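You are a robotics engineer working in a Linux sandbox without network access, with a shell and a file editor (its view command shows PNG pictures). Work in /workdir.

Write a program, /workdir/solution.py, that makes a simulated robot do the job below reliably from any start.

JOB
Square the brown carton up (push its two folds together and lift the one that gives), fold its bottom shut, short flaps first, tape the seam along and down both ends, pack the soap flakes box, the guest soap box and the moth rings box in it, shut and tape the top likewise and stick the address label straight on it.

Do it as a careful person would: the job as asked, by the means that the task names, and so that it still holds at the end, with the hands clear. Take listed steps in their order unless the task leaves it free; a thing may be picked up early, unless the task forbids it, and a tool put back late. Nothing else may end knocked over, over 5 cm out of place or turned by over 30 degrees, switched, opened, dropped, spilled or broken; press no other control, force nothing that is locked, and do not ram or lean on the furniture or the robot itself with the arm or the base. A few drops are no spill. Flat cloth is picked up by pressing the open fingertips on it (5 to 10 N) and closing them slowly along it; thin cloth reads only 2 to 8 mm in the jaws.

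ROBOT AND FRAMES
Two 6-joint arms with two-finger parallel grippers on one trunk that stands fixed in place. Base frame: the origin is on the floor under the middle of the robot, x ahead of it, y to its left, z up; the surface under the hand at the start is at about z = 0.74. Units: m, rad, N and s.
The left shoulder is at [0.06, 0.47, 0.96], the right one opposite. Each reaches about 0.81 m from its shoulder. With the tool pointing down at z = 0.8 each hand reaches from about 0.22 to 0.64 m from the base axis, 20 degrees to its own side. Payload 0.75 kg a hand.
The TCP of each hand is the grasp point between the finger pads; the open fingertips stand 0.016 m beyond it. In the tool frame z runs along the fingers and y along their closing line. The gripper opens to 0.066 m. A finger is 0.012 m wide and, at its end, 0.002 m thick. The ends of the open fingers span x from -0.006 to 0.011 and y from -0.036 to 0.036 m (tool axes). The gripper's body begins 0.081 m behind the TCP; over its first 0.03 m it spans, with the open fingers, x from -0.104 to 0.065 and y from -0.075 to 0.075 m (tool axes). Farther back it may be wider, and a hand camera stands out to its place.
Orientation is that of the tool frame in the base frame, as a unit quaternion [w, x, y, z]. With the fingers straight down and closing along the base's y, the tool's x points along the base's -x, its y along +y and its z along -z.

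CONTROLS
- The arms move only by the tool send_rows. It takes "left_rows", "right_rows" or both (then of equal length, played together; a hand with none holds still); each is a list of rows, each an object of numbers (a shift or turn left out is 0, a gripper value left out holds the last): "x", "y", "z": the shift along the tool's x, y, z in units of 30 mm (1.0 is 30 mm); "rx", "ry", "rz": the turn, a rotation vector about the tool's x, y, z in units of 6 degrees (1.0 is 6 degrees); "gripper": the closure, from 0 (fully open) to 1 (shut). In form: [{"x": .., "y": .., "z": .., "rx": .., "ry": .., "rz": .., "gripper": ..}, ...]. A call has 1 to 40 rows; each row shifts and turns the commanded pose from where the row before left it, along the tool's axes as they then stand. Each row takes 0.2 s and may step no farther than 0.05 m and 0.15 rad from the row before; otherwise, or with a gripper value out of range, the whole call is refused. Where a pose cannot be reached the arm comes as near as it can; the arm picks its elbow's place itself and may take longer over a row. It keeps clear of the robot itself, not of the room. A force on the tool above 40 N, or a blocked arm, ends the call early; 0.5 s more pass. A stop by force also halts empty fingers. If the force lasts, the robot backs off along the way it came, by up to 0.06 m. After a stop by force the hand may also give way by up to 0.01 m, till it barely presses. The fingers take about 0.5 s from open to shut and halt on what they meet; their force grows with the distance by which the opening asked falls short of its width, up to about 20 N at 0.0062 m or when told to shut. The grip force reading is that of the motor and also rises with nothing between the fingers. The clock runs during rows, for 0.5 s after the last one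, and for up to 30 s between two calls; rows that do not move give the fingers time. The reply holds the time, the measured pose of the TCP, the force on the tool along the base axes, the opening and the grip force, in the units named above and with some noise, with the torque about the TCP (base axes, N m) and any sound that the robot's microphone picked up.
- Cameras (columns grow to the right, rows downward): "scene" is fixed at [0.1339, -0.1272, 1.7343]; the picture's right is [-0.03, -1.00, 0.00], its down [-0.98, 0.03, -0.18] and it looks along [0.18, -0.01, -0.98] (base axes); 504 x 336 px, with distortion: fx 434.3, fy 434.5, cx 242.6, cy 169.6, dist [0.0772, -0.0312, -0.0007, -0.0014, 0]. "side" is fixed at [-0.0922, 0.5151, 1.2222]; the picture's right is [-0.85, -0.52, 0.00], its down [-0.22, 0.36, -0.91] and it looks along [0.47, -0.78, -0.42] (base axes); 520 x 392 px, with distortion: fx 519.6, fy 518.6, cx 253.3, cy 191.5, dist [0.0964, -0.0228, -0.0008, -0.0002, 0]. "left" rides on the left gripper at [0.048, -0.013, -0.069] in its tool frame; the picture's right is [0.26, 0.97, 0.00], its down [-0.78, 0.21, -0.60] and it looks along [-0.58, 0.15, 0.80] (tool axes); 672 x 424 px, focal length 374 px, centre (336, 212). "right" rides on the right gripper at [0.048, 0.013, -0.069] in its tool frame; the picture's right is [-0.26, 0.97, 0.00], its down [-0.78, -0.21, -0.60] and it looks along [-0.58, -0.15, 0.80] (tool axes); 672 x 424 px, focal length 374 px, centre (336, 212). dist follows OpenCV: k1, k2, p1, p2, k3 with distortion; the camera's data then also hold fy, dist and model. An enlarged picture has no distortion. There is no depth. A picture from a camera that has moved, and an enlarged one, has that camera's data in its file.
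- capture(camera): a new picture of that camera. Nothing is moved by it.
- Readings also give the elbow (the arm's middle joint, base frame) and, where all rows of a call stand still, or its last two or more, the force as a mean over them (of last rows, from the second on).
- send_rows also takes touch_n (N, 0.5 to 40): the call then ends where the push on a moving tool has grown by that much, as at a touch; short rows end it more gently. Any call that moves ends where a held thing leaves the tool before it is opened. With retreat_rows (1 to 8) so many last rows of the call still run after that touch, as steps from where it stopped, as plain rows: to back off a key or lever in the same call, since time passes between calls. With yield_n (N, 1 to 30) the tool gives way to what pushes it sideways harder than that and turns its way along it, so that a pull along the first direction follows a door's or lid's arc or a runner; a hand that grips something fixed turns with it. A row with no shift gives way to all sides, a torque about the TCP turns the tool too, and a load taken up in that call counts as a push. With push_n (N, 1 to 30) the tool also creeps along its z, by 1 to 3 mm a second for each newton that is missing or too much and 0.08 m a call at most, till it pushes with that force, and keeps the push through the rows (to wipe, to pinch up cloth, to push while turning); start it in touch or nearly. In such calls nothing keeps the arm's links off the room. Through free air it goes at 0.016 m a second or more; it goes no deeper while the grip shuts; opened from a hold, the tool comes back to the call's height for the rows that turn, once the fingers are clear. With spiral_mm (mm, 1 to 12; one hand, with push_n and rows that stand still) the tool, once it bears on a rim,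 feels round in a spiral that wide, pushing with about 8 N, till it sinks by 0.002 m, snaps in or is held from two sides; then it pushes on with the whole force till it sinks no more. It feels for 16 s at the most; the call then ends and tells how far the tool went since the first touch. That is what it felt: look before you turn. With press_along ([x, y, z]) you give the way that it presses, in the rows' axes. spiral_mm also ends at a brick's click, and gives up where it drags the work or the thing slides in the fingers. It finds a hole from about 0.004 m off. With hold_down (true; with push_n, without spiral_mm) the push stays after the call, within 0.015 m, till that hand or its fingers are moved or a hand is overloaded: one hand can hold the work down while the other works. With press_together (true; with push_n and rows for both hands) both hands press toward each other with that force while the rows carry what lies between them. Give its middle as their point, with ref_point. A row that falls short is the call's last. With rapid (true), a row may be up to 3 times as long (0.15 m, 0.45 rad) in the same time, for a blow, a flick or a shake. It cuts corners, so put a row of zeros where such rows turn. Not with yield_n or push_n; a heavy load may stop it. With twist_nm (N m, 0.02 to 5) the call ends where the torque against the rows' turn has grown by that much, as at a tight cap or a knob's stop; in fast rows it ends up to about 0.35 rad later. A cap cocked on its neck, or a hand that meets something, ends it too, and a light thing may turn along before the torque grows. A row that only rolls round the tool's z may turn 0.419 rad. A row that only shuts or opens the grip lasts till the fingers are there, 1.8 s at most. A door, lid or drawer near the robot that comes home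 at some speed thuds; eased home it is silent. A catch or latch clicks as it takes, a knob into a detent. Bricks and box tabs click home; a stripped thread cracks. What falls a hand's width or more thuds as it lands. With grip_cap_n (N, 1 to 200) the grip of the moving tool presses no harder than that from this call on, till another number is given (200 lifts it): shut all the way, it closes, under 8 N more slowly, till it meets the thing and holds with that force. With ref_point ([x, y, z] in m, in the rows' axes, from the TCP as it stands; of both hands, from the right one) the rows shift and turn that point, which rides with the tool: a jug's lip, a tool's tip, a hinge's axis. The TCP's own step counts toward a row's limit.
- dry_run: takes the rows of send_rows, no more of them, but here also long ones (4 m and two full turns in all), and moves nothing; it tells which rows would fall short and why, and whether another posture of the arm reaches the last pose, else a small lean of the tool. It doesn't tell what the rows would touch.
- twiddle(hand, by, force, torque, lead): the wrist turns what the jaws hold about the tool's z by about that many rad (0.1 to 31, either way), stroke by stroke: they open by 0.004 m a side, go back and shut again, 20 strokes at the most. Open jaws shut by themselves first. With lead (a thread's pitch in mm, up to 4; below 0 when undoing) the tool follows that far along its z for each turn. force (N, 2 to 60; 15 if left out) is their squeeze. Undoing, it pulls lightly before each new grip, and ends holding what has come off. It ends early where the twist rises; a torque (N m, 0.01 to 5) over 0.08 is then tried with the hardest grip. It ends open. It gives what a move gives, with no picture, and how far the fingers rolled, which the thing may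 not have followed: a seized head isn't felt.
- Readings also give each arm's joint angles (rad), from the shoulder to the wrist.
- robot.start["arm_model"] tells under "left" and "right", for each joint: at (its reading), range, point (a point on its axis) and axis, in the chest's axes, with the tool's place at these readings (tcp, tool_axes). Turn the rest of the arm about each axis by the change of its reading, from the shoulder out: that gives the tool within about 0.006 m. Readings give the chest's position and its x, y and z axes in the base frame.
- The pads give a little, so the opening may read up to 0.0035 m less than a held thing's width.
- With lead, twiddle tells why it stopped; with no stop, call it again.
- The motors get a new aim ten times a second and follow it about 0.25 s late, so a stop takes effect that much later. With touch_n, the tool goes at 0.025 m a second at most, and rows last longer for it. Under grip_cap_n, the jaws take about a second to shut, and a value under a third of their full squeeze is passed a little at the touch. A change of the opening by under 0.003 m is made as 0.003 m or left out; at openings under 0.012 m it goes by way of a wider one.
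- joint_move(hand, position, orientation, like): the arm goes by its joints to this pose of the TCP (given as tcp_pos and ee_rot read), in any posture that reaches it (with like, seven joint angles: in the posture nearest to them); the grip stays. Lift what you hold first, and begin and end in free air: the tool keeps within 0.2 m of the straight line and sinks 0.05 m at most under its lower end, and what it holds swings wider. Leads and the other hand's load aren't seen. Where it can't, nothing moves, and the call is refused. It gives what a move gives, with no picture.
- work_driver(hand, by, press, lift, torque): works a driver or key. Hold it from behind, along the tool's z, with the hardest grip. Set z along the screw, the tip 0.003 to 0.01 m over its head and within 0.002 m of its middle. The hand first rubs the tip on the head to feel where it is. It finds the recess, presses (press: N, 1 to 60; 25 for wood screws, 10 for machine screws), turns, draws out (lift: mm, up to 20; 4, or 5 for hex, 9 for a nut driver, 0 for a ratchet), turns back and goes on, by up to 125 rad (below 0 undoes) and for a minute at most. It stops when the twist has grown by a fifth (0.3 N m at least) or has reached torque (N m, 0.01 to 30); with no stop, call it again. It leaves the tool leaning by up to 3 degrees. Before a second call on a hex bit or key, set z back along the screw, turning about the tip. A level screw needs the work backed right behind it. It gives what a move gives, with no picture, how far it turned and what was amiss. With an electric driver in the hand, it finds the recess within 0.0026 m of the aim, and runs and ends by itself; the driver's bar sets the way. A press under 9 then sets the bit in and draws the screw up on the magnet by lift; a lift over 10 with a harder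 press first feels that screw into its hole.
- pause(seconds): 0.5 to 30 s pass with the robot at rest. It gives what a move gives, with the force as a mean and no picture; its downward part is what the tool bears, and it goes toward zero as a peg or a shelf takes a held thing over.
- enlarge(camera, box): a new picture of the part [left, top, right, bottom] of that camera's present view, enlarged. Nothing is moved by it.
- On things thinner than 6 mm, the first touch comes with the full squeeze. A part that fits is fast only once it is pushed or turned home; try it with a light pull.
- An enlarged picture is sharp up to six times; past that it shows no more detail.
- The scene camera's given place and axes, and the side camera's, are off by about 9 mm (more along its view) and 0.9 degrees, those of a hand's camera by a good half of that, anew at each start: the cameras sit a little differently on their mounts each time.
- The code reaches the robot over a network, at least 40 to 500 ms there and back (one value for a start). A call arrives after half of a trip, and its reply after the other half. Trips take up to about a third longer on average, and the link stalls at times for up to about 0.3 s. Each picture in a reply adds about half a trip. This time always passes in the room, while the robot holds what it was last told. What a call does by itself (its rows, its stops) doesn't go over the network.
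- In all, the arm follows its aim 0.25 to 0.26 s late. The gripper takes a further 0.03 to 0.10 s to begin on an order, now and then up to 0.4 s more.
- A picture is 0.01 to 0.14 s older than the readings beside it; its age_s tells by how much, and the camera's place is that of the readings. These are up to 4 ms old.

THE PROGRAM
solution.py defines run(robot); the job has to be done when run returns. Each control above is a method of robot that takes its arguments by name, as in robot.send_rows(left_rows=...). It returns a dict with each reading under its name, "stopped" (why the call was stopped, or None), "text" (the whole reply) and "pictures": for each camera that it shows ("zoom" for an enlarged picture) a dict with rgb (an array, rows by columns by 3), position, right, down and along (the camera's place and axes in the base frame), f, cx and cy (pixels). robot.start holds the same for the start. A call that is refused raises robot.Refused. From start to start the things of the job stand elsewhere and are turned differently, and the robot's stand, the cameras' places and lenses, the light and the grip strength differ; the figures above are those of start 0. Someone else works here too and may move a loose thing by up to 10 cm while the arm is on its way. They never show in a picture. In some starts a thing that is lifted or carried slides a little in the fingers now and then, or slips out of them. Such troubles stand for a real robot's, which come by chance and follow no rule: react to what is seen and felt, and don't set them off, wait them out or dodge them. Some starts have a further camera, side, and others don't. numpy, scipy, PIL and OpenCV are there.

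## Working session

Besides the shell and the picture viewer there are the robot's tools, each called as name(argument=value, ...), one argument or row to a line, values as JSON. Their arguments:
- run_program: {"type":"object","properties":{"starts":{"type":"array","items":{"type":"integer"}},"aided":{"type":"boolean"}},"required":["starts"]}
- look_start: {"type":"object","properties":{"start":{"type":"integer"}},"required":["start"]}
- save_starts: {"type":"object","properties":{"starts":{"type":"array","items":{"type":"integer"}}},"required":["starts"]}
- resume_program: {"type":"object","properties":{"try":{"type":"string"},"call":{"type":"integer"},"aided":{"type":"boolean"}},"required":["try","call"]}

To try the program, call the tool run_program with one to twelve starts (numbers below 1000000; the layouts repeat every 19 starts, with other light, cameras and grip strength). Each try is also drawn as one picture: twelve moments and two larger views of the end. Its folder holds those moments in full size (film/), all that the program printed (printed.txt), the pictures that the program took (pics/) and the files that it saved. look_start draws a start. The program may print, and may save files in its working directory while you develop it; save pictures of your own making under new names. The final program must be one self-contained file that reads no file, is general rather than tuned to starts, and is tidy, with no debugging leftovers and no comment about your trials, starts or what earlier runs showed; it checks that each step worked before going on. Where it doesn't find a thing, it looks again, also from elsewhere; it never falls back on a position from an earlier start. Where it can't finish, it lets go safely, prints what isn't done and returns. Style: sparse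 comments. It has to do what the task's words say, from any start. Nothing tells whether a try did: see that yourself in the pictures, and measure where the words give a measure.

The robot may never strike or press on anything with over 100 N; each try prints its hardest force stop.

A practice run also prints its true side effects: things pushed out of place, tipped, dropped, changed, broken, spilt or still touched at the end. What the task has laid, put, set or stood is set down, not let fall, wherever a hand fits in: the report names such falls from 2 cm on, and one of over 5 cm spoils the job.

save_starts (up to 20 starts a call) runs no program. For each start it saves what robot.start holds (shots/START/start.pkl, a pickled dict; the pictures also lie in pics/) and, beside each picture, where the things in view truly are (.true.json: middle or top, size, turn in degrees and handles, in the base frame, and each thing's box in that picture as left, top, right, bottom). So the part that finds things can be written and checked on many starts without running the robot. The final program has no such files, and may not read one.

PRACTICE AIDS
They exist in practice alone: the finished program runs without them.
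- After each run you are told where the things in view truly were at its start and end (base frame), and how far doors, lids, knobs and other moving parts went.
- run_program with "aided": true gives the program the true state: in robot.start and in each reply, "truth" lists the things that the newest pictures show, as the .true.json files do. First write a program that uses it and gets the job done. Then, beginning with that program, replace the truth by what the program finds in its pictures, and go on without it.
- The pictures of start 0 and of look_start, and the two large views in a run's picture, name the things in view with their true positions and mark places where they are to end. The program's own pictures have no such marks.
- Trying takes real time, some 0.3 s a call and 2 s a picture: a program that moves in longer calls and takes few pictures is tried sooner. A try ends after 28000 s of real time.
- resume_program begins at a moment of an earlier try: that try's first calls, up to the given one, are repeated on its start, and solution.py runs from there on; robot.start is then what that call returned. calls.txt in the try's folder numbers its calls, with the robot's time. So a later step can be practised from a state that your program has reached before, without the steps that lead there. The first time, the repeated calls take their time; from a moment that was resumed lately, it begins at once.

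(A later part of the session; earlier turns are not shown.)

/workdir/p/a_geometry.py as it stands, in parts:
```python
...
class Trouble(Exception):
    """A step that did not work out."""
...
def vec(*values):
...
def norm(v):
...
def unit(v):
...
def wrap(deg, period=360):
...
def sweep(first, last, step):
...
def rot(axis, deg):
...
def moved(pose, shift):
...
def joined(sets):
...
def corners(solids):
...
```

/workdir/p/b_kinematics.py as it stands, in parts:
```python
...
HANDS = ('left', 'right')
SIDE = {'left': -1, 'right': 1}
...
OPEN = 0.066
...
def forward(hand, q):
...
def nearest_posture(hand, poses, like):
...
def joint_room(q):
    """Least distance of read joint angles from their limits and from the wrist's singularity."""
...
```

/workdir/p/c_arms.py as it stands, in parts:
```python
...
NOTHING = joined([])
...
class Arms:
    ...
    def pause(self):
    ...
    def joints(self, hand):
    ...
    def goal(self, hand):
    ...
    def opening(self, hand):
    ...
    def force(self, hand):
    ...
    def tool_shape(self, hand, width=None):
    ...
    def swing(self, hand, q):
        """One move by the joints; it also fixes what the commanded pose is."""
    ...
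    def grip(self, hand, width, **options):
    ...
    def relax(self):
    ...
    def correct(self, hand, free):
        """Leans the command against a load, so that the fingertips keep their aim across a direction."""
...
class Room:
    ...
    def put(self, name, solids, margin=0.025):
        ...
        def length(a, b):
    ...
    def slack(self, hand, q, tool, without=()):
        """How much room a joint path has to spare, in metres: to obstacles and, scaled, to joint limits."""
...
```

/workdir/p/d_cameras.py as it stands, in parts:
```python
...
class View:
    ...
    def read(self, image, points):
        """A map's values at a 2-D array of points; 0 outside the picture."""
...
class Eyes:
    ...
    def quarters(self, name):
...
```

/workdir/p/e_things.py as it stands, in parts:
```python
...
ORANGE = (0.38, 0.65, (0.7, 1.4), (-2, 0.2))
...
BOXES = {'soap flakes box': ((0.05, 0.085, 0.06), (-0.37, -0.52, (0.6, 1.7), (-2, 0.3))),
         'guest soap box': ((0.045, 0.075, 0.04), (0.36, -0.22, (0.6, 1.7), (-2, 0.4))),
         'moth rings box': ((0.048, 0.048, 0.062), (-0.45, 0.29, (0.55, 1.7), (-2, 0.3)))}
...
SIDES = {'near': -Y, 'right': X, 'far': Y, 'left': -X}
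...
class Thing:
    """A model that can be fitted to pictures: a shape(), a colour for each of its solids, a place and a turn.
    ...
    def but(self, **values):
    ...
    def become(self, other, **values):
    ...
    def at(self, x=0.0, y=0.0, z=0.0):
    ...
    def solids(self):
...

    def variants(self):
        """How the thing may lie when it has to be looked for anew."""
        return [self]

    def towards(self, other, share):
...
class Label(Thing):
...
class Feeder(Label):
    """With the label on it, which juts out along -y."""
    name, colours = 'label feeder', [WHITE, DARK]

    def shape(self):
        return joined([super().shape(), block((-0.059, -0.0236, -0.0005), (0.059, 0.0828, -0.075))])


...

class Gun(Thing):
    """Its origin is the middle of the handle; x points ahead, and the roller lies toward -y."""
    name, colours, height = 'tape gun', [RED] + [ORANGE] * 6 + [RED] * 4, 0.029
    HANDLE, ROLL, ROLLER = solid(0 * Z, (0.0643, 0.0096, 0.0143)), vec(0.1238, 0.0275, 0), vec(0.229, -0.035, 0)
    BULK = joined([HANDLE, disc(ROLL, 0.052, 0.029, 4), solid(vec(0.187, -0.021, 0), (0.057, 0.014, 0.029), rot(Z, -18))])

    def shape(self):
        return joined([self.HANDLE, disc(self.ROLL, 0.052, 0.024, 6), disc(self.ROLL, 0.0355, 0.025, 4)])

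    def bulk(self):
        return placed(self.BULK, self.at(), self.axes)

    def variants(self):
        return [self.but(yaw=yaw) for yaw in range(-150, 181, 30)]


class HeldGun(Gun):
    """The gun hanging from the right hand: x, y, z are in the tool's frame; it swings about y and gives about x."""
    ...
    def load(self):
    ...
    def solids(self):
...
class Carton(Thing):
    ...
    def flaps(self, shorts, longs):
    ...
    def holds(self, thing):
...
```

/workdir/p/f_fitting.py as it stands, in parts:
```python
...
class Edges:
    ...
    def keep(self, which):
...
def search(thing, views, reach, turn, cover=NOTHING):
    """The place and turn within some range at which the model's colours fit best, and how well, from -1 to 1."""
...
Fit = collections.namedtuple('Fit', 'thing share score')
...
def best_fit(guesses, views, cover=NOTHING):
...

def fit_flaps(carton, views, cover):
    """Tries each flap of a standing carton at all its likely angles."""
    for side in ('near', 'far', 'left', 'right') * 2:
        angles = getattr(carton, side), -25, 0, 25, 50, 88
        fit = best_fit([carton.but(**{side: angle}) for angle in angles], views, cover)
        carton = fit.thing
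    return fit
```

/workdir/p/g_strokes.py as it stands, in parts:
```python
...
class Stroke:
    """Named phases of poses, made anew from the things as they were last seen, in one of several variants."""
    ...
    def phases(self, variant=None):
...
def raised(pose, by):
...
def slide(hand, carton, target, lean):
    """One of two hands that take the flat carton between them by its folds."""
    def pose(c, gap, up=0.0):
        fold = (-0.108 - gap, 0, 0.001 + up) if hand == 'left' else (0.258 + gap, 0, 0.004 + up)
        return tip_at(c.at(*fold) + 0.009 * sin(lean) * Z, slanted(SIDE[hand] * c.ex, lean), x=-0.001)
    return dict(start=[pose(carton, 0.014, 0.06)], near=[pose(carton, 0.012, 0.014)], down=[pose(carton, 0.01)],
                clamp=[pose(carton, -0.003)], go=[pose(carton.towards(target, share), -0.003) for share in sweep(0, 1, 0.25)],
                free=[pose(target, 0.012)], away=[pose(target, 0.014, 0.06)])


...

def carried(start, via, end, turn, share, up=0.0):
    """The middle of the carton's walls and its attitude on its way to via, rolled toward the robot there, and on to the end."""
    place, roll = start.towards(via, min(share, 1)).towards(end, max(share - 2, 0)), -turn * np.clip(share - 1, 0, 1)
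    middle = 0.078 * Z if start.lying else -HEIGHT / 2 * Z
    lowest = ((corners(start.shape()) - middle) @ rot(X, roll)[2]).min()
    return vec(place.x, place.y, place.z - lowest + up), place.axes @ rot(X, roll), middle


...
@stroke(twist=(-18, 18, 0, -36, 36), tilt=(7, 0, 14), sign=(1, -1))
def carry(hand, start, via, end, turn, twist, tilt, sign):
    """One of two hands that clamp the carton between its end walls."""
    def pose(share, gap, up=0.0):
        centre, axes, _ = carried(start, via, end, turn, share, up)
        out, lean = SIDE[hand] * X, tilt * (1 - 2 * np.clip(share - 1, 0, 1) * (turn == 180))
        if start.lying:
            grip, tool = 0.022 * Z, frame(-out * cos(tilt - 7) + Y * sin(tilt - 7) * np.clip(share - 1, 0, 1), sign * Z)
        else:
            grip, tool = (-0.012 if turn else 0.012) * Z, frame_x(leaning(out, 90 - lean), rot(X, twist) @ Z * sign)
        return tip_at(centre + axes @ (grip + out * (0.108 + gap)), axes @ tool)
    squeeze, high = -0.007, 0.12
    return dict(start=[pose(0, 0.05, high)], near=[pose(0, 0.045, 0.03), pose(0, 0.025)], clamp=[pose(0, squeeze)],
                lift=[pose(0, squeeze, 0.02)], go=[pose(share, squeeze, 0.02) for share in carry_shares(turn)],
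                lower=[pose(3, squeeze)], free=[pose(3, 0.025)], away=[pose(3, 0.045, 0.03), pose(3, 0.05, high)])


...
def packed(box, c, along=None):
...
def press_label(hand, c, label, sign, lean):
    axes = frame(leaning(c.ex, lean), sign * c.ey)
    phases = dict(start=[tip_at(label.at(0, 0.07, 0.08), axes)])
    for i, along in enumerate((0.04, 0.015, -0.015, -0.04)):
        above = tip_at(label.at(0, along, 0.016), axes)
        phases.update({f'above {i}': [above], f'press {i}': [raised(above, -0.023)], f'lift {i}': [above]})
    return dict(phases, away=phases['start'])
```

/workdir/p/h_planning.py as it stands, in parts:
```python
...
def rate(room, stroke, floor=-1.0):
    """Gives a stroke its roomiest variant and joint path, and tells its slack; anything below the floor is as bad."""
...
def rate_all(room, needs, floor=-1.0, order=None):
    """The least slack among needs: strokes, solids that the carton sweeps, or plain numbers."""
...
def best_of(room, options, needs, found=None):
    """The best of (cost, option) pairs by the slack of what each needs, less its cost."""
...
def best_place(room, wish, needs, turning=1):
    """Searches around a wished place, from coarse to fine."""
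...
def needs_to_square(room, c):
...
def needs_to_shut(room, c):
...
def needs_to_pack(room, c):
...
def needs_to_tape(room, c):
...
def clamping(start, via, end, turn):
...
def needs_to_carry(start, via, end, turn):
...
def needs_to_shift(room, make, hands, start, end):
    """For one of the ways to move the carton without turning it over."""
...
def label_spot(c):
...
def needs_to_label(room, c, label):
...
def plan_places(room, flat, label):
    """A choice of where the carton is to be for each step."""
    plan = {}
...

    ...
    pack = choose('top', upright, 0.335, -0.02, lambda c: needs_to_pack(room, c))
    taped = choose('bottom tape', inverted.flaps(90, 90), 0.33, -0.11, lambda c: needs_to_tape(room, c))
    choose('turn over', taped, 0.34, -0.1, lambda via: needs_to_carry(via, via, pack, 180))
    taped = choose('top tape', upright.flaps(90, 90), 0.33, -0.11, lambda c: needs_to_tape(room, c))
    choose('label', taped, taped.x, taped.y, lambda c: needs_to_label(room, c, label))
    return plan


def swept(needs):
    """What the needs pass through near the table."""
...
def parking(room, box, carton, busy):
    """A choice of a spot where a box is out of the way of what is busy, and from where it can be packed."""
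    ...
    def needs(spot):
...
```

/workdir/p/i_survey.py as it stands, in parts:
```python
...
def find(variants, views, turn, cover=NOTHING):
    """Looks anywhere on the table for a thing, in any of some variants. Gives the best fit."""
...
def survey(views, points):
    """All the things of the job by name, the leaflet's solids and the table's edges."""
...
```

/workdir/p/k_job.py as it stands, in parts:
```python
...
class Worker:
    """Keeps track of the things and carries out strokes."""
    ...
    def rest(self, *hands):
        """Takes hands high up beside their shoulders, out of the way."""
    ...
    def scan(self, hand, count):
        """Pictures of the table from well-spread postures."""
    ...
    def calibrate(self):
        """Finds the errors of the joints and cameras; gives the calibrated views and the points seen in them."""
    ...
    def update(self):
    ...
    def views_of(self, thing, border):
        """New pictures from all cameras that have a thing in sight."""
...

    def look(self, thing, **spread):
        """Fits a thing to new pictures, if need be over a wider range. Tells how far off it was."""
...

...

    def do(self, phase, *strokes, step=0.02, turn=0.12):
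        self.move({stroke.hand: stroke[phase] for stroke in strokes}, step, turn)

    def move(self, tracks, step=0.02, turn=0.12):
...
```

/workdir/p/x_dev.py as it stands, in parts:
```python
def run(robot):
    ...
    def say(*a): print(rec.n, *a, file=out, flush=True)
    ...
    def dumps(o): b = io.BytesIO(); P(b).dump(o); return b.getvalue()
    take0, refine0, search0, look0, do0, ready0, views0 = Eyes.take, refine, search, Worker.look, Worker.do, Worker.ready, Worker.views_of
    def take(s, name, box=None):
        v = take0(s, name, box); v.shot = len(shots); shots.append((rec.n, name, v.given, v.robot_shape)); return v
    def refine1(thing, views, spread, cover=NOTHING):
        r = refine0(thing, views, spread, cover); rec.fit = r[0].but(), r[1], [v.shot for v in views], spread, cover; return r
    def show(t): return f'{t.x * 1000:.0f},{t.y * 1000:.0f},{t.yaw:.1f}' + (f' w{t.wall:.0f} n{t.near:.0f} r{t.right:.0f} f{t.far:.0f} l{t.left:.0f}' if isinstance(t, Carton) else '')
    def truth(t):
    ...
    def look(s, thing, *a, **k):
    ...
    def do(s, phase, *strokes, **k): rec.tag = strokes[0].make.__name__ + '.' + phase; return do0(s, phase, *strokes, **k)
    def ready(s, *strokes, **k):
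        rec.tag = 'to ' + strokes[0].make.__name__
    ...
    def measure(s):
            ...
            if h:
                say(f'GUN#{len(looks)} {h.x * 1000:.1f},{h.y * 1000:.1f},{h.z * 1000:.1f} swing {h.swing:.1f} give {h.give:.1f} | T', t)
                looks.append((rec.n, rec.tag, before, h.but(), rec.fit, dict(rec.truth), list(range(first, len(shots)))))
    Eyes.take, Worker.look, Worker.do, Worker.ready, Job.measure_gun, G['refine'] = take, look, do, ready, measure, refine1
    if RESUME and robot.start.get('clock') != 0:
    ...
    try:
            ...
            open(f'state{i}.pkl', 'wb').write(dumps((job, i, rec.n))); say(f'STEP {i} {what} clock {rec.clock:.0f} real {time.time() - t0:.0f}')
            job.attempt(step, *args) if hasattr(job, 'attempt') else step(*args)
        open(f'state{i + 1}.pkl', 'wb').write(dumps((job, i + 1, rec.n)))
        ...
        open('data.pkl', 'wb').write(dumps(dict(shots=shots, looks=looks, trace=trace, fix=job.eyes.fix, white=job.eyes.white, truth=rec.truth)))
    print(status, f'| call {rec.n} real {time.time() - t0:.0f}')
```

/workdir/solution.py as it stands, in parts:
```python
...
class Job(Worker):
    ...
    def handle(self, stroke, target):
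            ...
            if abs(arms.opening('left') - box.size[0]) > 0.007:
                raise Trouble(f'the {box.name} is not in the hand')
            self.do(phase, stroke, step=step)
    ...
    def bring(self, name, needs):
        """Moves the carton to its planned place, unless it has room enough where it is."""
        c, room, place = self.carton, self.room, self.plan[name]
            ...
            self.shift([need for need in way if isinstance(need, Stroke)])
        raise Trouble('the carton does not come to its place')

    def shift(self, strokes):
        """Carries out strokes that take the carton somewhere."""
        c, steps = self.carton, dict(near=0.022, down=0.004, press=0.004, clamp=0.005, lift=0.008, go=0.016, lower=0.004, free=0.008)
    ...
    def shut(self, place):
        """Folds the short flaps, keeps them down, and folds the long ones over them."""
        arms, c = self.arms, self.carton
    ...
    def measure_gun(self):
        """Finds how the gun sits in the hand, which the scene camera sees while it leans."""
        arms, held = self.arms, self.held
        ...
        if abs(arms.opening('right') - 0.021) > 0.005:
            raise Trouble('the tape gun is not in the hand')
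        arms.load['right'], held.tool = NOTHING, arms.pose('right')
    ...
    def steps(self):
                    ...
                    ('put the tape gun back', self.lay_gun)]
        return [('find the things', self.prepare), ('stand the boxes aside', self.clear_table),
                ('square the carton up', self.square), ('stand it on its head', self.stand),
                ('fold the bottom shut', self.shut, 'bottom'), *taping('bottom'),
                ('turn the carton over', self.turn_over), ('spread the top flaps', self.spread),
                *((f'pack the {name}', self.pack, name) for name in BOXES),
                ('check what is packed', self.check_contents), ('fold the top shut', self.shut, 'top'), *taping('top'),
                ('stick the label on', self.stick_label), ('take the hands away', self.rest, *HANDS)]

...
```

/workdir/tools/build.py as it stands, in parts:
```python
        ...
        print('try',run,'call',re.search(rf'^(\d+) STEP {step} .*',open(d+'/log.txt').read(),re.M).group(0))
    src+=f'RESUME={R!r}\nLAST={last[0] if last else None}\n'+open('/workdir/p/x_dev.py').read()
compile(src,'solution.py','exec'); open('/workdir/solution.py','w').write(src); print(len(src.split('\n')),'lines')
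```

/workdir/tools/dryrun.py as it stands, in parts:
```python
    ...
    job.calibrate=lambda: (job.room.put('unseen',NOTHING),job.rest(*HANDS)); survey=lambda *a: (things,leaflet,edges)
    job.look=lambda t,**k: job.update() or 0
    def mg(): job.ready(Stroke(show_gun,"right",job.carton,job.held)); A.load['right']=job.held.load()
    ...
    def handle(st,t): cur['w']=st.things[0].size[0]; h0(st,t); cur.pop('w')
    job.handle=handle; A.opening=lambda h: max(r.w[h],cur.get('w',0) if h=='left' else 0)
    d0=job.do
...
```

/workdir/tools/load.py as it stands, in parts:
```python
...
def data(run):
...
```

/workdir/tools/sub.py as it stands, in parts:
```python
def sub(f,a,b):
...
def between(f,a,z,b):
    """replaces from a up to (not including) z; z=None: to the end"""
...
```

View /workdir/view/a.png

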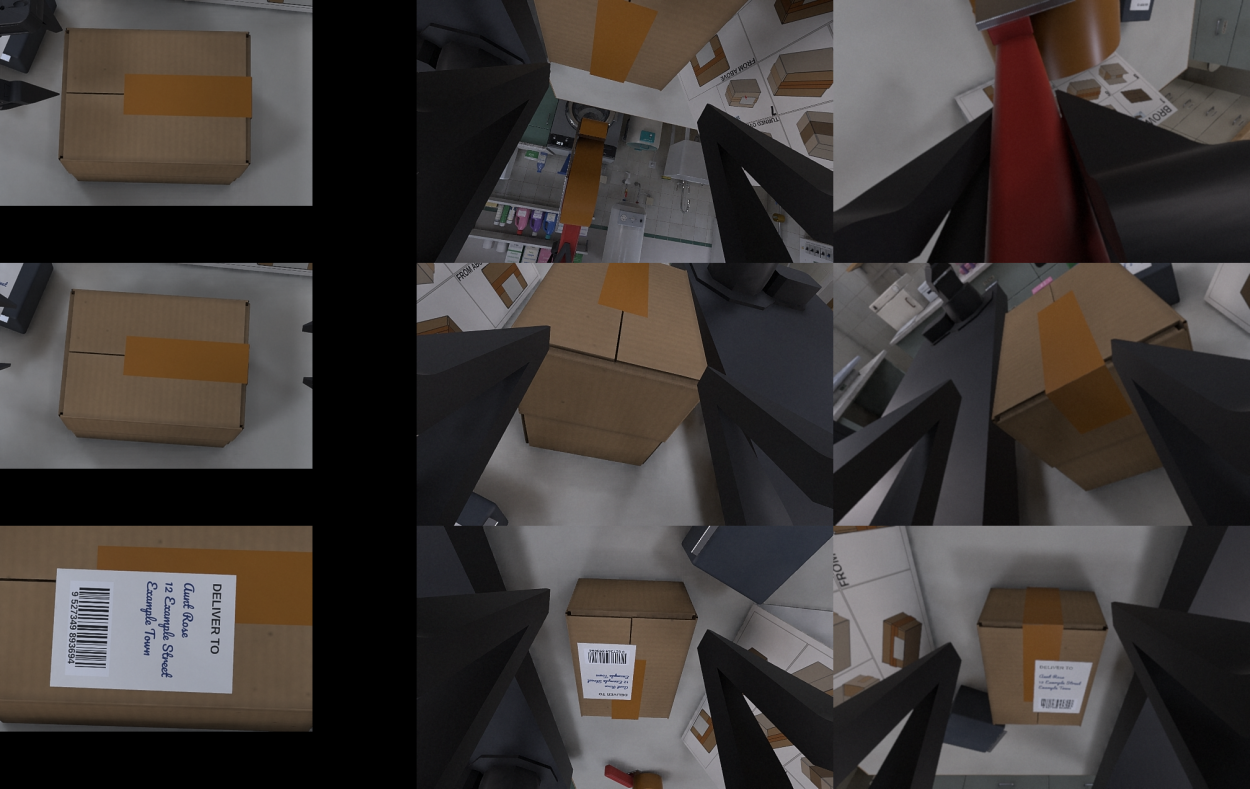

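```bash
cd /workdir && cat > /tmp/t.py <<'E'
exec(open('/workdir/tools/load.py').read())
def tape_seen(c, views):
    down, along = sweep(0.008, 0.068, 0.01), sweep(-0.098, 0.098, 0.014)
    lane = [(-0.1085, -z, -X) for z in down[::-1]] + [(x, 0.002, Z) for x in along] + [(0.1085, -z, X) for z in down]
    points = np.array([[c.at(x, y, z) for y in (-0.012, 0.012, -0.045, 0.045)] for x, z, _ in lane])
    normals = np.array([c.axes @ normal for _, _, normal in lane])
    out=[]
    for view in views:
        tint = view.read(cv2.blur(view.tints, (3, 3)), points)[..., :2] @ unit(vec(*ORANGE[:2]))
        clear = view.read((~view.covered).astype(np.float32), points).min(1) > 0.9
        facing = (unit(view.eye - points[:, 0]) * normals).sum(1) > 0.3
        out.append(np.where(clear & facing, tint[:, :2].mean(1) - tint[:, 2:].mean(1), np.nan))
    return out
D=data('074_start0')
for i in (32,37,74):
    n,tag,before,after,fit,truth,shots=D['looks'][i]; V=[D['view'](k) for k in shots]
    for v,o in zip(V,tape_seen(after,V)): print(i,v.name[0],' '.join('  .' if np.isnan(x) else '%3d'%(100*x) for x in o))
n,tag,before,after,fit,truth,shots=D['looks'][79]; c=D['looks'][76][3]; V=[D['view'](k) for k in shots]
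for v,o in zip(V,tape_seen(c,V)): print(79,v.name[0],' '.join('  .' if np.isnan(x) else '%3d'%(100*x) for x in o))
E
OMP_NUM_THREADS=1 python /tmp/t.py | tail -14
```

```text
32 s   .   .   .   .   .   .   .   0   0  -1  -1   0  51  51  54  55  55  56  57  56  57  59   .   .   .   .   .   .   .
32 l   .   .   .   .   .   .   .   .   .   .   .   .   .  59  59  60  62  63  62  64  65  65   .   .   .   .   .   .   .
32 r   .   .   .   .   .   .   .   .   .   .   .   .   .   .   .   .   .   .   .   .   .   .   .   .   .   .   .   .   .
37 s   .   .   .   .   .   .   .   0   0   0   0   0  52  55  55  56  56  57  57  58  58  60   .   .   .   .   .   .   .
37 l   0   0   0   0   0   .   .   .   .   0   0   0  50  53  53  55  57  57   .   .   .   .   .   .   .   .   .   .   .
37 r   .   .   .   .   .   .   .   0   0   0   0  15  49  48  48  48  46  45  44  44   .   .   .   .   .   .   .   .   .
74 s   .   .   .   .   .   .   .   0   0   0   0   0  46  47  49  50  53  55  58  58   .   .   .   .   .   .   .   .   .
74 l   .   .   .   .   .   .   .   0   0   0   0   0  42  43  43  42  42  39   .   .   .   .   .   .   .   .   .   .   .
79 s   .   .   .   .   .   .   .   .   .   .   .   .   .   .   .   .   .   .   .   .   .   .   .   .   .   .   .   .   .
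79 l  -1   0   0   0   0   0   0   0   0   0   0   0  31  30  30  29  28  27  51  54  57  59   .   .   .   .   .   .   .
79 r   .   .   .   .   .   .   .   0   0   0   0   5  25  25  26  26  26  25  49  47  44  43  37  37  35  37  38  33  30
```

```bash
cd /workdir && cat > /tmp/e.py <<'E'
exec(open('/workdir/tools/sub.py').read())
open('/workdir/p/f_fitting.py','a').write('')
sub('f_fitting.py',"""def fit_flaps(""","""def locate(thing, views, cover):
    \"\"\"Fits a thing near where it is thought to be and, unless that fits well, within a hand's length of there.\"\"\"
    fits = []
    for reach, turn in ((0.018, 8), (0.13, 45)):
        fits.append(best_fit([search(thing, views, reach, turn, cover)[0]], views, cover))
        if fits[-1].share > 0.8:
            break
    return max(fits, key=lambda fit: fit.score)


def fit_flaps(""")
s=open('/workdir/p/f_fitting.py').read().rstrip('\n')+'''


def bare_ends(c, views):
    """The halves of the seam on which, or below whose end, no tape is seen."""
    bare = []
    for end, sign in SIDE.items():
        lane = [(x, 0.002, Z) for x in sweep(0, 0.096, 0.008)] + [(0.1085, -z, sign * c.ex) for z in sweep(0.008, 0.036, 0.007)]
        points = np.array([[c.at(sign * x, y, z) for y in (-0.012, 0.012, -0.045, 0.045)] for x, z, _ in lane])
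        normals, taped = np.array([normal for *_, normal in lane]), False
        for view in views:
            tint = view.read(cv2.blur(view.tints, (3, 3)), points)[..., :2] @ unit(vec(*ORANGE[:2]))
            clear = view.read(np.float32(~view.covered), points).min(1) > 0.9
            facing = (unit(view.eye - points[:, 0]) * normals).sum(1) > 0.3
            taped = taped | clear & facing & (tint[:, :2].min(1) - tint[:, 2:].mean(1) > 0.16)
        if not taped.all():
            bare.insert(0, end)
    return bare


'''
open('/workdir/p/f_fitting.py','w').write(s)
sub('e_things.py',"""    def variants(self):
        \"\"\"How the thing""","""    def distance(self, other):
        return norm(corners(self.solids()) - corners(other.solids())).mean()

    def variants(self):
        \"\"\"How the thing""")
between('k_job.py',"    def look(self, thing","    def ready(","""    def look(self, thing):
        \"\"\"Fits a thing to new pictures, if need be to wider ones. Gives the pictures.\"\"\"
        for border in (0.018, 0.13):
            views = self.views_of(thing, border)
            fit = locate(thing, views, self.cover(thing))
            if fit.share > 0.45:
                thing.become(fit.thing)
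                self.update()
                return views
        raise Trouble(f'the {thing.name} is not to be seen')

    def check(self, thing):
        before = thing.but()
        self.look(thing)
        if thing.distance(before) > 0.025:
            raise Trouble(f'the {thing.name} has moved')

    def free_hands(self):
        return [hand for hand in HANDS if not len(self.arms.load[hand])]

    def watch(self, thing):
        self.ready(*(Stroke(watch, hand, thing) for hand in self.free_hands()))

    def seek(self, thing, variants):
        \"\"\"Looks for a thing all over the table, from more and more places.\"\"\"
        views, cover = [], self.cover(thing)
        for count in (0, 3, 5):
            views += [view for hand in self.free_hands() for view in self.scan(hand, count)]
            views += [*self.eyes.quarters('scene'), *map(self.eyes.take, self.free_hands())]
            fit = find(variants, views, 45, cover)
            if fit.share > 0.55:
                thing.become(fit.thing)
                return self.update()
        raise Trouble(f'the {thing.name} is lost')

    def back_off(self):
        \"\"\"Lets go of all but the tape gun, and draws the hands back along their fingers and upward.\"\"\"
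        arms, tracks = self.arms, {}
        arms.relax()
        if self.held and not self.grips('right', GUN_HANDLE):
            self.held, arms.load['right'] = None, NOTHING
        self.update()
        for hand in HANDS:
            if arms.unsure[hand]:
                arms.swing(hand, arms.joints(hand))
            if hand in self.free_hands() and arms.opening(hand) > arms.width[hand] + 0.002:
                arms.grip(hand, min(arms.opening(hand) + 0.012, OPEN), grip_cap_n=200)
            pose, ways = arms.goal(hand), itertools.product((0.035, 0.018, 0), (0.06, 0.03))
            for back, up in ways if self.room.slack(hand, arms.aim[hand][None], arms.tool_shape(hand)) < 0.02 else ():
                track = [moved(pose, -back * pose[1][:, 2] + rise * Z) for rise in (0.003, up)]
                q = nearest_posture(hand, track, arms.aim[hand])
                if q is not None and joint_room(q - arms.offset[hand]) > -0.02:
                    tracks.setdefault(hand, track)
        if tracks:
            self.move(tracks, 0.008)

    def grips(self, hand, width):
        return abs(self.arms.opening(hand) + 0.001 - width) < 0.007

""")
sub('e_things.py',"class Gun(Thing):","GUN_HANDLE = 0.023\n\n\nclass Gun(Thing):")
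sub('k_job.py',"""    def do(self, phase""","""    def perform(self, *strokes, **steps):
        \"\"\"Carries out the named phases, each in steps of the given length.\"\"\"
        for phase, step in steps.items():
            self.do(phase, *strokes, step=step)

    def do(self, phase""")
# carry: adaptive squeeze and drift
sub('g_strokes.py',"""def carry(hand, start, via, end, turn, twist, tilt, sign):
    \"\"\"One of two hands that clamp the carton between its end walls.\"\"\"
    def pose(share, gap, up=0.0):
        centre, axes, _ = carried(start, via, end, turn, share, up)
""","""def carry(hand, start, via, end, turn, twist, tilt, sign, squeeze=-0.004):
    \"\"\"One of two hands that clamp the carton between its end walls.\"\"\"
    def pose(share, gap, up=0.0):
        centre, axes, _ = carried(start, via, end, turn, share, up)
        centre = centre - CLAMP_DRIFT * (gap < 0 and share + up > 0)
""")
sub('g_strokes.py',"    squeeze, high = -0.007, 0.12\n    return dict(start=[pose(0, 0.05, high)]","    return dict(start=[pose(0, 0.05, 0.12)]")
sub('g_strokes.py',"pose(3, 0.05, high)])","pose(3, 0.05, 0.12)])")
sub('g_strokes.py',"def carried(start","# Arms that press toward each other yield forward.\nCLAMP_DRIFT = 0.005 * X\n\n\ndef carried(start")
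sub('g_strokes.py',"clamp=[pose(carton, -0.003)], go=[pose(carton.towards(target, share), -0.003) for share in sweep(0, 1, 0.25)],",
"clamp=[pose(carton, -0.003)],\n                go=[moved(pose(carton.towards(target, share), -0.003), -0.7 * share * CLAMP_DRIFT) for share in sweep(0, 1, 0.25)],")
E
python /tmp/e.py
cat > p/l_steps.py <<'E'
# ---------------------------------------------------------------- the job

class Job(Worker):
    carton = property(lambda self: self.things['carton'])
    gun = property(lambda self: self.things['tape gun'])

    def __init__(self, robot):
        super().__init__(robot)
        self.noted, self.bare, self.gun_place, self.turned = {}, [], None, None

    def attempt(self, step, *arguments):
        """Does a step. After trouble the hands back off, all is looked at anew, and the step goes on from how things are."""
        for tries in range(5):
            try:
                if tries:
                    self.recover()
                return step(*arguments)
            except (Trouble, self.arms.robot.Refused) as trouble:
                print(f'{trouble}; trying again' if tries < 4 else trouble)
        raise Trouble('it failed five times')

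    def recover(self):
        self.back_off()
        if not self.things:
            return
        self.rest(*HANDS)
        c = self.carton
        for thing in self.things.values():
            if not (self.held and thing is self.gun):
                views = self.views_of(thing, 0.1)
                fit = locate(thing, views, self.cover(thing))
                if fit.share > 0.7 and not (thing is c and self.turned):
                    thing.become(fit.thing)
                else:
                    self.seek(thing, thing.variants() + [self.turned] * (thing is c and bool(self.turned)))
        self.turned = None
        self.watch(c)
        views, cover = self.look(c), self.cover(c)
        c.become((best_fit(c.variants(), views, cover) if c.lying else fit_flaps(c, views, cover)).thing)
        self.arrange()

    def prepare(self):
        self.things, leaflet, (self.room.near_edge, self.room.left_edge) = survey(*self.calibrate())
        del self.room.things['unseen']
        self.room.put('leaflet', leaflet)

    def has_moved(self, thing):
        return thing.name not in self.noted or thing.distance(self.noted[thing.name]) > 0.015

    def label(self):
        feeder = self.things['label feeder']
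        return Label(x=feeder.x, y=feeder.y, z=feeder.z, yaw=feeder.yaw)

    def arrange(self):
        """Plans the carton's places among the gun and the feeder, and stands the boxes aside, the easiest first."""
        room, neighbours = self.room, [self.gun, self.things['label feeder']]
        if any(map(self.has_moved, neighbours)):
            self.update()
            for name in BOXES:
                room.put(name, NOTHING)
            self.plan = plan_places(room, self.carton, self.label())
            self.noted = {thing.name: thing.but() for thing in neighbours}
        pack = self.plan['top'].thing
        boxes = [box for name, box in self.things.items() if name in BOXES and not self.carton.holds(box)]
        while any(map(self.has_moved, boxes)):
            self.update()
            box = max(filter(self.has_moved, boxes), key=lambda box: rate(room, Stroke(park_box, 'left', box, box)))
            later = [Stroke(pack_box, 'left', other, pack) for other in boxes if not self.has_moved(other)]
            rate_all(room, later)
            busy = joined([swept(later), *(swept(self.plan[name].needs) for name in self.plan if name not in ('label', 'top tape'))])
            spot = parking(room, box, pack, busy).thing
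            self.handle(Stroke(park_box, 'left', box, spot), spot)
            self.noted[box.name] = box.but()

    def handle(self, stroke, target):
        arms, box = self.arms, stroke.things[0]
        self.ready(stroke)
        self.check(box)
        self.do('near', stroke)
        self.check(box)
        self.do('around', stroke, step=0.01)
        arms.grip('left', 0, grip_cap_n=12)
        for phase, step in dict(lift=0.025, go=0.025, over=0.02, above=0.015, down=0.004).items():
            if not self.grips('left', box.size[0]):
                raise Trouble(f'the {box.name} is not in the hand')
            if not arms.move({'left': stroke[phase]}, step, 0.12) and self.grips('left', box.size[0]):
                here, (lifted,), (gripped,) = arms.goal('left'), stroke['lift'], stroke['around']
                self.move({'left': [raised(here, lifted[0][2] - here[0][2]), lifted, raised(gripped, 0.015)]}, 0.015)
                self.do('around', stroke, step=0.004)
                raise Trouble(f'the {box.name} met something on its way')
        arms.grip('left', box.size[0] + 0.008)
        self.perform(stroke, out=0.01, away=0.025)
        box.become(target)
        self.check(box)

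    def bring(self, name, needs):
        """Moves the carton to its planned place, unless it has room enough where it is."""
        c, room, place = self.carton, self.room, self.plan[name]
        for enough in (0.009, 0.006, 0.003, 0, -0.004):
            self.update()
            if rate_all(room, needs(c)) >= min(enough, place.slack - 0.004):
                return
            target = c.but(x=place.thing.x, y=place.thing.y, yaw=place.thing.yaw)
            if c.lying and c.wall < 6:
                way = needs_to_shift(room, slide, HANDS, c, target)
                if rate_all(room, way) < 0.002:
                    detour = best_place(room, target.but(yaw=c.yaw), lambda via: needs_to_shift(room, slide, HANDS, via, target)
                                        + needs_to_shift(room, drag, ['right' if c.y < 0 else 'left'], c, via), 0)
                    way = detour.needs[-1:] if detour.slack > rate_all(room, way) + 0.003 else way
            elif c.lying:
                return
            else:
                ways = [(0, (carry, HANDS))] + [(0.006, (drag, [hand])) for hand in HANDS if min(c.near, c.far) > 25]
                way = best_of(room, ways, lambda way: needs_to_shift(room, *way, c, target)).needs
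            self.shift([need for need in way if isinstance(need, Stroke)])
        raise Trouble('the carton does not come to its place')

    def shift(self, strokes):
        """Carries out strokes that take the carton somewhere."""
        c, steps = self.carton, dict(near=0.022, down=0.004, press=0.004, clamp=0.005, lift=0.008, go=0.016, lower=0.004, free=0.008)
        target = [thing for thing in strokes[0].things if isinstance(thing, Carton)][-1]
        self.ready(*strokes)
        self.check(c)
        self.turned = target if (target.lying, target.legs) != (c.lying, c.legs) else None
        for phase in list(strokes[0].phases())[1:]:
            self.do(phase, *strokes, step=steps.get(phase, 0.02), turn=0.105)
            if phase == 'clamp' and strokes[0].make is carry:
                self.tighten(strokes)
        c.become(target)
        self.look(c)
        self.turned = None

    def tighten(self, strokes):
        for squeeze in (-0.0055, -0.007, -0.0085):
            if (self.arms.force('left') - self.arms.force('right'))[1] > 2 * 23:
                break
            for stroke in strokes:
                stroke.variant = dict(stroke.variant, squeeze=squeeze)
            self.do('clamp', *strokes)

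    def square(self):
        """Opens the flat carton and holds it square until a short flap is folded in."""
        arms, c = self.arms, self.carton
        if c.wall > 75 and c.left > 25:
            return
        via, end = self.plan['stand'].thing, self.plan['bottom'].thing
        self.bring('square', lambda c: needs_to_square(self.room, c) + needs_to_carry(c.but(wall=85, left=45), via, end, 90))
        left, right = both = Stroke(stop_fold, 'left', c), Stroke(lift_fold, 'right', c)
        self.ready(*both)
        self.check(c)
        self.perform(*both, near=0.02, down=0.004, squeeze=0.005)
        for one, other in zip(left['open'], right['open']):
            arms.correct('left', Z)
            arms.correct('right', c.ex)
            self.move({'left': [one], 'right': [other]}, 0.008)
        arms.relax()
        self.do('upright', *both, step=0.012)
        c.wall = 90
        self.do('away', left, step=0.015)
        self.check(c)
        stroke = Stroke(brace, 'left', c)
        self.ready(stroke, busy=['right'])
        self.perform(stroke, near=0.02, fold=0.009, away=0.02)
        self.perform(right, lift=0.008, away=0.02)
        c.become(c, wall=84, left=44)
        self.look(c)
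        if c.wall < 75:
            raise Trouble('the carton does not stay square')

    def stand(self):
        if self.carton.lying:
            self.shift(clamping(self.carton, self.plan['stand'].thing, self.plan['bottom'].thing, 90))

    def shut(self, place):
        """Folds the short flaps, keeps them down, and folds the long ones over them."""
        c, self.bare = self.carton, ['right', 'left']
        if min(c.near, c.far) > 30 and min(c.left, c.right) > 70:
            return
        self.bring(place, lambda c: needs_to_shut(self.room, c))
        span = self.fold_shorts()
        self.fold_near_flap()
        hold = Stroke(hold_long, 'left', c)
        self.ready(hold, busy=['right'])
        self.check(c)
        self.perform(hold, near=0.012, fold=0.008)
        c.near = 90
        self.do('away', span, step=0.012)
        push = Stroke(push_long, 'right', c)
        self.ready(push, busy=['left'])
        self.check(c)
        self.perform(push, near=0.02, fold=0.008)
        self.do('away', hold, push, step=0.012)
        c.become(c, near=50, far=45, left=87, right=87)
        self.watch(c)
        c.become(fit_flaps(c, self.look(c), self.cover(c)).thing)
        if min(c.near, c.far) < 30 or min(c.left, c.right) < 70:
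            raise Trouble('the flaps stand open')

    def fold_shorts(self):
        c = self.carton
        left, right = both = Stroke(hold_short, 'left', c), Stroke(span_shorts, 'right', c)
        self.ready(*both)
        self.check(c)
        self.do('near', *both)
        if c.left > 30:
            self.perform(left, half=0.008, fold=0.008)
            c.become(c, wall=88, left=90)
            self.check(c)
            both = [right]
        self.perform(*both, half=0.008, fold=0.008)
        self.do('span', right, step=0.005, turn=0.05)
        self.do('away', left, step=0.012)
        c.become(c, wall=90, left=90, right=90)
        return right

    def fold_near_flap(self):
        arms, c = self.arms, self.carton
        pinch = Stroke(pinch_long, 'left', c)
        self.ready(pinch, busy=['right'])
        self.check(c)
        self.perform(pinch, near=0.02, around=0.015)
        arms.grip('left', 0)
        self.do('fold', pinch, step=0.008, turn=0.14)
        self.do('back', pinch, step=0.01, turn=0.14)
        arms.grip('left', 0.03)
        self.do('away', pinch)
        c.near = 36

    def tape(self, place):
        """Lays two strips that overlap in the middle of the seam, and each again if it is not seen afterwards."""
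        c = self.carton
        while self.bare:
            if self.held and rate_all(self.room, needs_to_tape(self.room, c)) < -0.004:
                self.lay_gun()
            if not self.held:
                self.bring(place, lambda c: needs_to_tape(self.room, c))
                self.take_gun()
            self.steady_gun()
            self.tape_right() if self.bare[0] == 'right' else self.tape_left()
            del self.bare[0]
        self.return_gun()
        self.watch(c)
        self.bare = bare_ends(c, self.look(c))
        if self.bare:
            raise Trouble(f'tape is missing on the {" and ".join(self.bare)}')

    def take_gun(self):
        arms, gun = self.arms, self.gun
        stroke = Stroke(take_gun, 'right', gun)
        self.ready(stroke)
        self.check(gun)
        self.do('near', stroke)
        self.check(gun)
        self.gun_place = self.gun_place or gun.but()
        self.do('around', stroke, step=0.012)
        arms.grip('right', 0)
        self.held = HeldGun(z=0.006)
        arms.load['right'] = self.held.load()
        self.do('lift', stroke, step=0.025)
        self.do('hang', stroke, turn=0.08)

    def measure_gun(self):
        """Finds how the gun sits in the hand, which the scene camera sees while it leans."""
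        arms, held = self.arms, self.held
        if not self.grips('right', GUN_HANDLE):
            raise Trouble('the tape gun is not in the hand')
        self.ready(Stroke(show_gun, 'right', self.carton, held))
        arms.pause()
        arms.load['right'], held.tool = NOTHING, arms.pose('right')
        fit = best_fit([held.but(swing=swing, give=-5) for swing in sweep(-32, 32, 4)], self.views_of(held, 0.07))
        held.become(fit.thing, give=0)
        arms.load['right'] = held.load()

    def steady_gun(self):
        self.measure_gun()
        if abs(self.held.swing) > 12:
            stroke = Stroke(align_gun, 'right', self.gun, self.held)
            self.ready(stroke)
            self.do('tilt', stroke, turn=0.08)
            self.held.swing = 0
            self.measure_gun()

    def lay_gun(self):
        arms = self.arms
        self.steady_gun()
        self.gun.become(self.gun_place)
        stroke = Stroke(lay_gun, 'right', self.gun, self.held.swing)
        self.ready(stroke)
        self.perform(stroke, near=0.02, touch=0.004, lay=0.022)
        arms.grip('right', OPEN)
        arms.load['right'], self.held = NOTHING, None
        self.do('away', stroke)
        self.look(self.gun)

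    def return_gun(self):
        for _ in range(3):
            if self.held:
                self.lay_gun()
            if self.gun.distance(self.gun_place) < 0.03 and abs(wrap(self.gun.yaw - self.gun_place.yaw)) < 18:
                self.gun_place = None
                return
            self.take_gun()
        raise Trouble('the tape gun does not come back to its place')

    def tape_right(self):
        arms, c = self.arms, self.carton
        hold, roll = Stroke(hold_end, 'left', c), Stroke(tape_right, 'right', c, self.held)
        self.ready(hold)
        self.check(c)
        self.perform(hold, near=0.02, press=0.008)
        c.become(c.flaps(90, 89))
        self.check(c)
        self.ready(roll, busy=['left'])
        self.perform(roll, near=0.02, press=0.004, top=0.009, edge=0.008)
        arms.heard, opening = '', arms.opening('right')
        for i, pose in enumerate(roll['land']):
            stuck = 'rip' in arms.heard
            self.move({'right': [pose]}, 0.004)
            if stuck or arms.opening('right') > opening + 0.0006:
                break
        self.move({'right': [roll['wall'][-1 - i]]}, 0.006)
        self.do('away', roll, step=0.015)
        self.do('away', hold, step=0.015)
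        c.become(best_fit([c, c.flaps(88, 50)], self.look(c), self.cover(c)).thing)
        if min(c.near, c.far) < 75:
            raise Trouble('the tape does not hold the flaps')

    def tape_left(self):
        c = self.carton
        hold, roll = Stroke(hold_edge, 'left', c), Stroke(tape_left, 'right', c, self.held)
        self.ready(hold)
        self.check(c)
        self.perform(hold, near=0.02, press=0.005)
        self.ready(roll, busy=['left'])
        self.perform(roll, near=0.015, press=0.004, wall=0.006, edge=0.006, top=0.009, away=0.015)
        self.do('away', hold, step=0.012)
        self.look(c)

    def turn_over(self):
        via, end = self.plan['turn over'].thing, self.plan['top'].thing
        if not self.carton.legs:
            self.bring('turn over', lambda c: needs_to_carry(c, via, end, 180))
            self.shift(clamping(self.carton, via, end, 180))

    def spread(self):
        """Bends the top flaps outward, so that the hand fits in between them."""
        c = self.carton
        self.bring('top', lambda c: needs_to_pack(self.room, c))
        for make, rests in ((spread_short, dict(left=-26, right=-26)), (spread_long, dict(near=-22, far=-22))):
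            if max(getattr(c, side) for side in rests) > -14:
                both = [Stroke(make, hand, c) for hand in HANDS]
                self.ready(*both)
                self.check(c)
                self.perform(*both, near=0.02, enter=0.012, bend=0.008, away=0.018)
                c.become(c, **rests)
                self.look(c)
        if max(getattr(c, side) for side in SIDES) > -14:
            raise Trouble('the top flaps do not stay open')

    def pack(self, name):
        box, c = self.things[name], self.carton
        if not c.holds(box):
            self.check(c)
            self.handle(Stroke(pack_box, 'left', box, c), packed(box, c))
        del self.things[name], self.room.things[name]

    def stick_label(self):
        """Lays the label on, sets it right while it still lies loose, and presses it down."""
        arms, c = self.arms, self.carton
        self.look(self.things['label feeder'])
        label = self.label()
        self.bring('label', lambda c: needs_to_label(self.room, c, label))
        aim = c.but()
        take = Stroke(take_label, 'left', label, aim)
        self.ready(take)
        self.check(c)
        self.check(label)
        self.do('near', take)
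        self.check(label)
        self.do('around', take, step=0.008)
        arms.grip('left', 0)
        self.perform(take, peel=0.008, go=0.02)
        self.look(c)
        aim.become(c)
        spot, seen = label_spot(c), label_spot(c)
        for last in (False, False, True):
            self.move({'left': take['go'][-1:]})
            self.do('lay', take, step=0.008)
            self.look(seen)
            if last or seen.distance(spot) < 0.01 and abs(seen.yaw - spot.yaw) < 2.5:
                break
            aim.yaw += spot.yaw - seen.yaw
            aim.x, aim.y = (spot.at() + rot(Z, spot.yaw - seen.yaw) @ (aim.at() - seen.at()))[:2]
            seen.become(spot)
        press = Stroke(press_label, 'right', c, seen)
        self.ready(press, busy=['left'])
        for i in range(4):
            self.perform(press, **{f'above {i}': 0.015, f'press {i}': 0.004})
            if i == 0:
                arms.grip('left', 0.007)
                self.perform(take, out=0.005, away=0.02)
            self.do(f'lift {i}', press, step=0.008)
        self.do('away', press)

    def check_label(self):
        c = self.carton
        self.watch(c)
        self.look(c)
        seen = label_spot(c)
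        self.look(seen)
        if abs(seen.yaw - label_spot(c).yaw) > 6 or not all(c.holds(Thing(x=x, y=y)) for x, y, _ in corners(seen.solids())[0]):
            print('the label is not straight on the carton')

    def steps(self):
        return [('find the things', self.prepare), ('stand the boxes aside', self.arrange),
                ('square the carton up', self.square), ('stand it on its head', self.stand),
                ('fold the bottom shut', self.shut, 'bottom'), ('tape the bottom', self.tape, 'bottom tape'),
                ('turn the carton over', self.turn_over), ('spread the top flaps', self.spread),
                *((f'pack the {name}', self.pack, name) for name in BOXES),
                ('fold the top shut', self.shut, 'top'), ('tape the top', self.tape, 'top tape'),
                ('stick the label on', self.stick_label), ('check the label', self.check_label),
                ('take the hands away', self.rest, *HANDS)]


E
cat > /tmp/e.py <<'E'
exec(open('/workdir/tools/sub.py').read())
sub('x_dev.py',"    take0, refine0, search0,","    import builtins; G['print'] = lambda *a: (say('NOTE', rec.tag, *a), builtins.print(rec.n, rec.tag, *a))\n    locate0, best0 = locate, best_fit\n    take0, refine0, search0,")
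between('x_dev.py',"    def refine1(","    def show(t)","""    def keep(f, views, cover): rec.fit = f.thing.but(), f.share, [v.shot for v in views], None, cover; return f
    def locate1(thing, views, cover): return keep(locate0(thing, views, cover), views, cover)
    def best1(guesses, views, cover=NOTHING): return keep(best0(guesses, views, cover), views, cover)
""")
sub('x_dev.py',"Job.measure_gun, G['refine'] = take, look, do, ready, measure, refine1","Job.measure_gun, G['locate'], G['best_fit'] = take, look, do, ready, measure, locate1, best1\n    recover0, seek0 = Job.recover, Worker.seek\n    def recover(s):\n        rec.tag = 'recover'; recover0(s); say('RECOVERED', *(f'{t.name[:4]} {show(t)} T {truth(t)};' for t in s.things.values()))\n    def seek(s, t, v):\n        try: seek0(s, t, v)\n        finally: say('SEEK', t.name, show(t), getattr(t, 'size', ''), '| T', truth(t))\n    Job.recover, Worker.seek = recover, seek")
sub('x_dev.py',"give {h.give:.1f} | T', t)","give {rec.fit[0].give:.1f} share {rec.fit[1]:.2f} | T', t)")
sub('x_dev.py',"            if h:\n","            if h and rec.fit and isinstance(rec.fit[0], HeldGun):\n")
sub('x_dev.py',"job.attempt(step, *args) if hasattr(job, 'attempt') else step(*args)","job.attempt(step, *args)")
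sub('x_dev.py',"    print(status,","    builtins.print(status,")
E
python /tmp/e.py
cat > /tmp/e.py <<'E'
exec(open('/workdir/tools/sub.py').read())
f='/workdir/tools/dryrun.py'
sub(f,"job.look=lambda t,**k: job.update() or 0","job.look=lambda t,**k: job.update() or []; fit_flaps=lambda c,*a: Fit(c,1,1); best_fit=lambda g,*a: Fit(g[0],1,1); bare_ends=lambda *a: []")
sub(f,"cur.get('w',0) if h=='left' else 0)","cur.get('w',0) if h=='left' else 0.022*bool(job.held))")
E
python /tmp/e.py; (OMP_NUM_THREADS=1 python tools/dryrun.py 0 1 2 3 4 5 2>&1 | tail -8 | cut -c1-120 & OMP_NUM_THREADS=1 python tools/dryrun.py 6 7 8 9 10 11 2>&1 | tail -8 | cut -c1-120; wait)
```

```text
6 clock 947 calls 398 cpu 23 hand gaps {'span_shorts.span': 15, 'hold_short.away': 20, 'hold_long.fold': 16, 'span_short
7 clock 956 calls 395 cpu 65 hand gaps {'span_shorts.span': 15, 'hold_short.away': 20, 'hold_long.near': 28, 'hold_long.
8 clock 939 calls 387 cpu 55 hand gaps {'span_shorts.span': 15, 'hold_short.away': 20, 'hold_long.fold': 16, 'span_short
9 clock 963 calls 399 cpu 19 hand gaps {'span_shorts.span': 15, 'hold_short.away': 20, 'hold_long.near': 28, 'hold_long.
10 clock 954 calls 395 cpu 39 hand gaps {'span_shorts.span': 15, 'hold_short.away': 20, 'hold_long.near': 28, 'hold_long
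11 clock 957 calls 399 cpu 20 hand gaps {'span_shorts.span': 15, 'hold_short.away': 20, 'hold_long.near': 28, 'hold_long
0 clock 946 calls 395 cpu 35 hand gaps {'span_shorts.span': 15, 'hold_short.away': 20, 'hold_long.fold': 16, 'span_short
1 clock 957 calls 395 cpu 24 hand gaps {'span_shorts.span': 15, 'hold_short.away': 20, 'hold_long.near': 27, 'hold_long.
2 clock 941 calls 387 cpu 35 hand gaps {'span_shorts.span': 15, 'hold_short.away': 20, 'hold_long.fold': 16, 'span_short
3 clock 973 calls 406 cpu 106 hand gaps {'span_shorts.span': 15, 'hold_short.away': 20, 'hold_long.fold': 16, 'span_shor
4 clock 932 calls 382 cpu 30 hand gaps {'span_shorts.span': 15, 'hold_short.away': 20, 'hold_long.fold': 16, 'span_short
5 clock 966 calls 403 cpu 11 hand gaps {'span_shorts.span': 15, 'hold_short.away': 20, 'hold_long.fold': 16, 'span_short
```

```bash
cd /workdir
python tools/build.py dev && python -m pyflakes solution.py 2>/dev/null | head
```

```text
2498 lines
```

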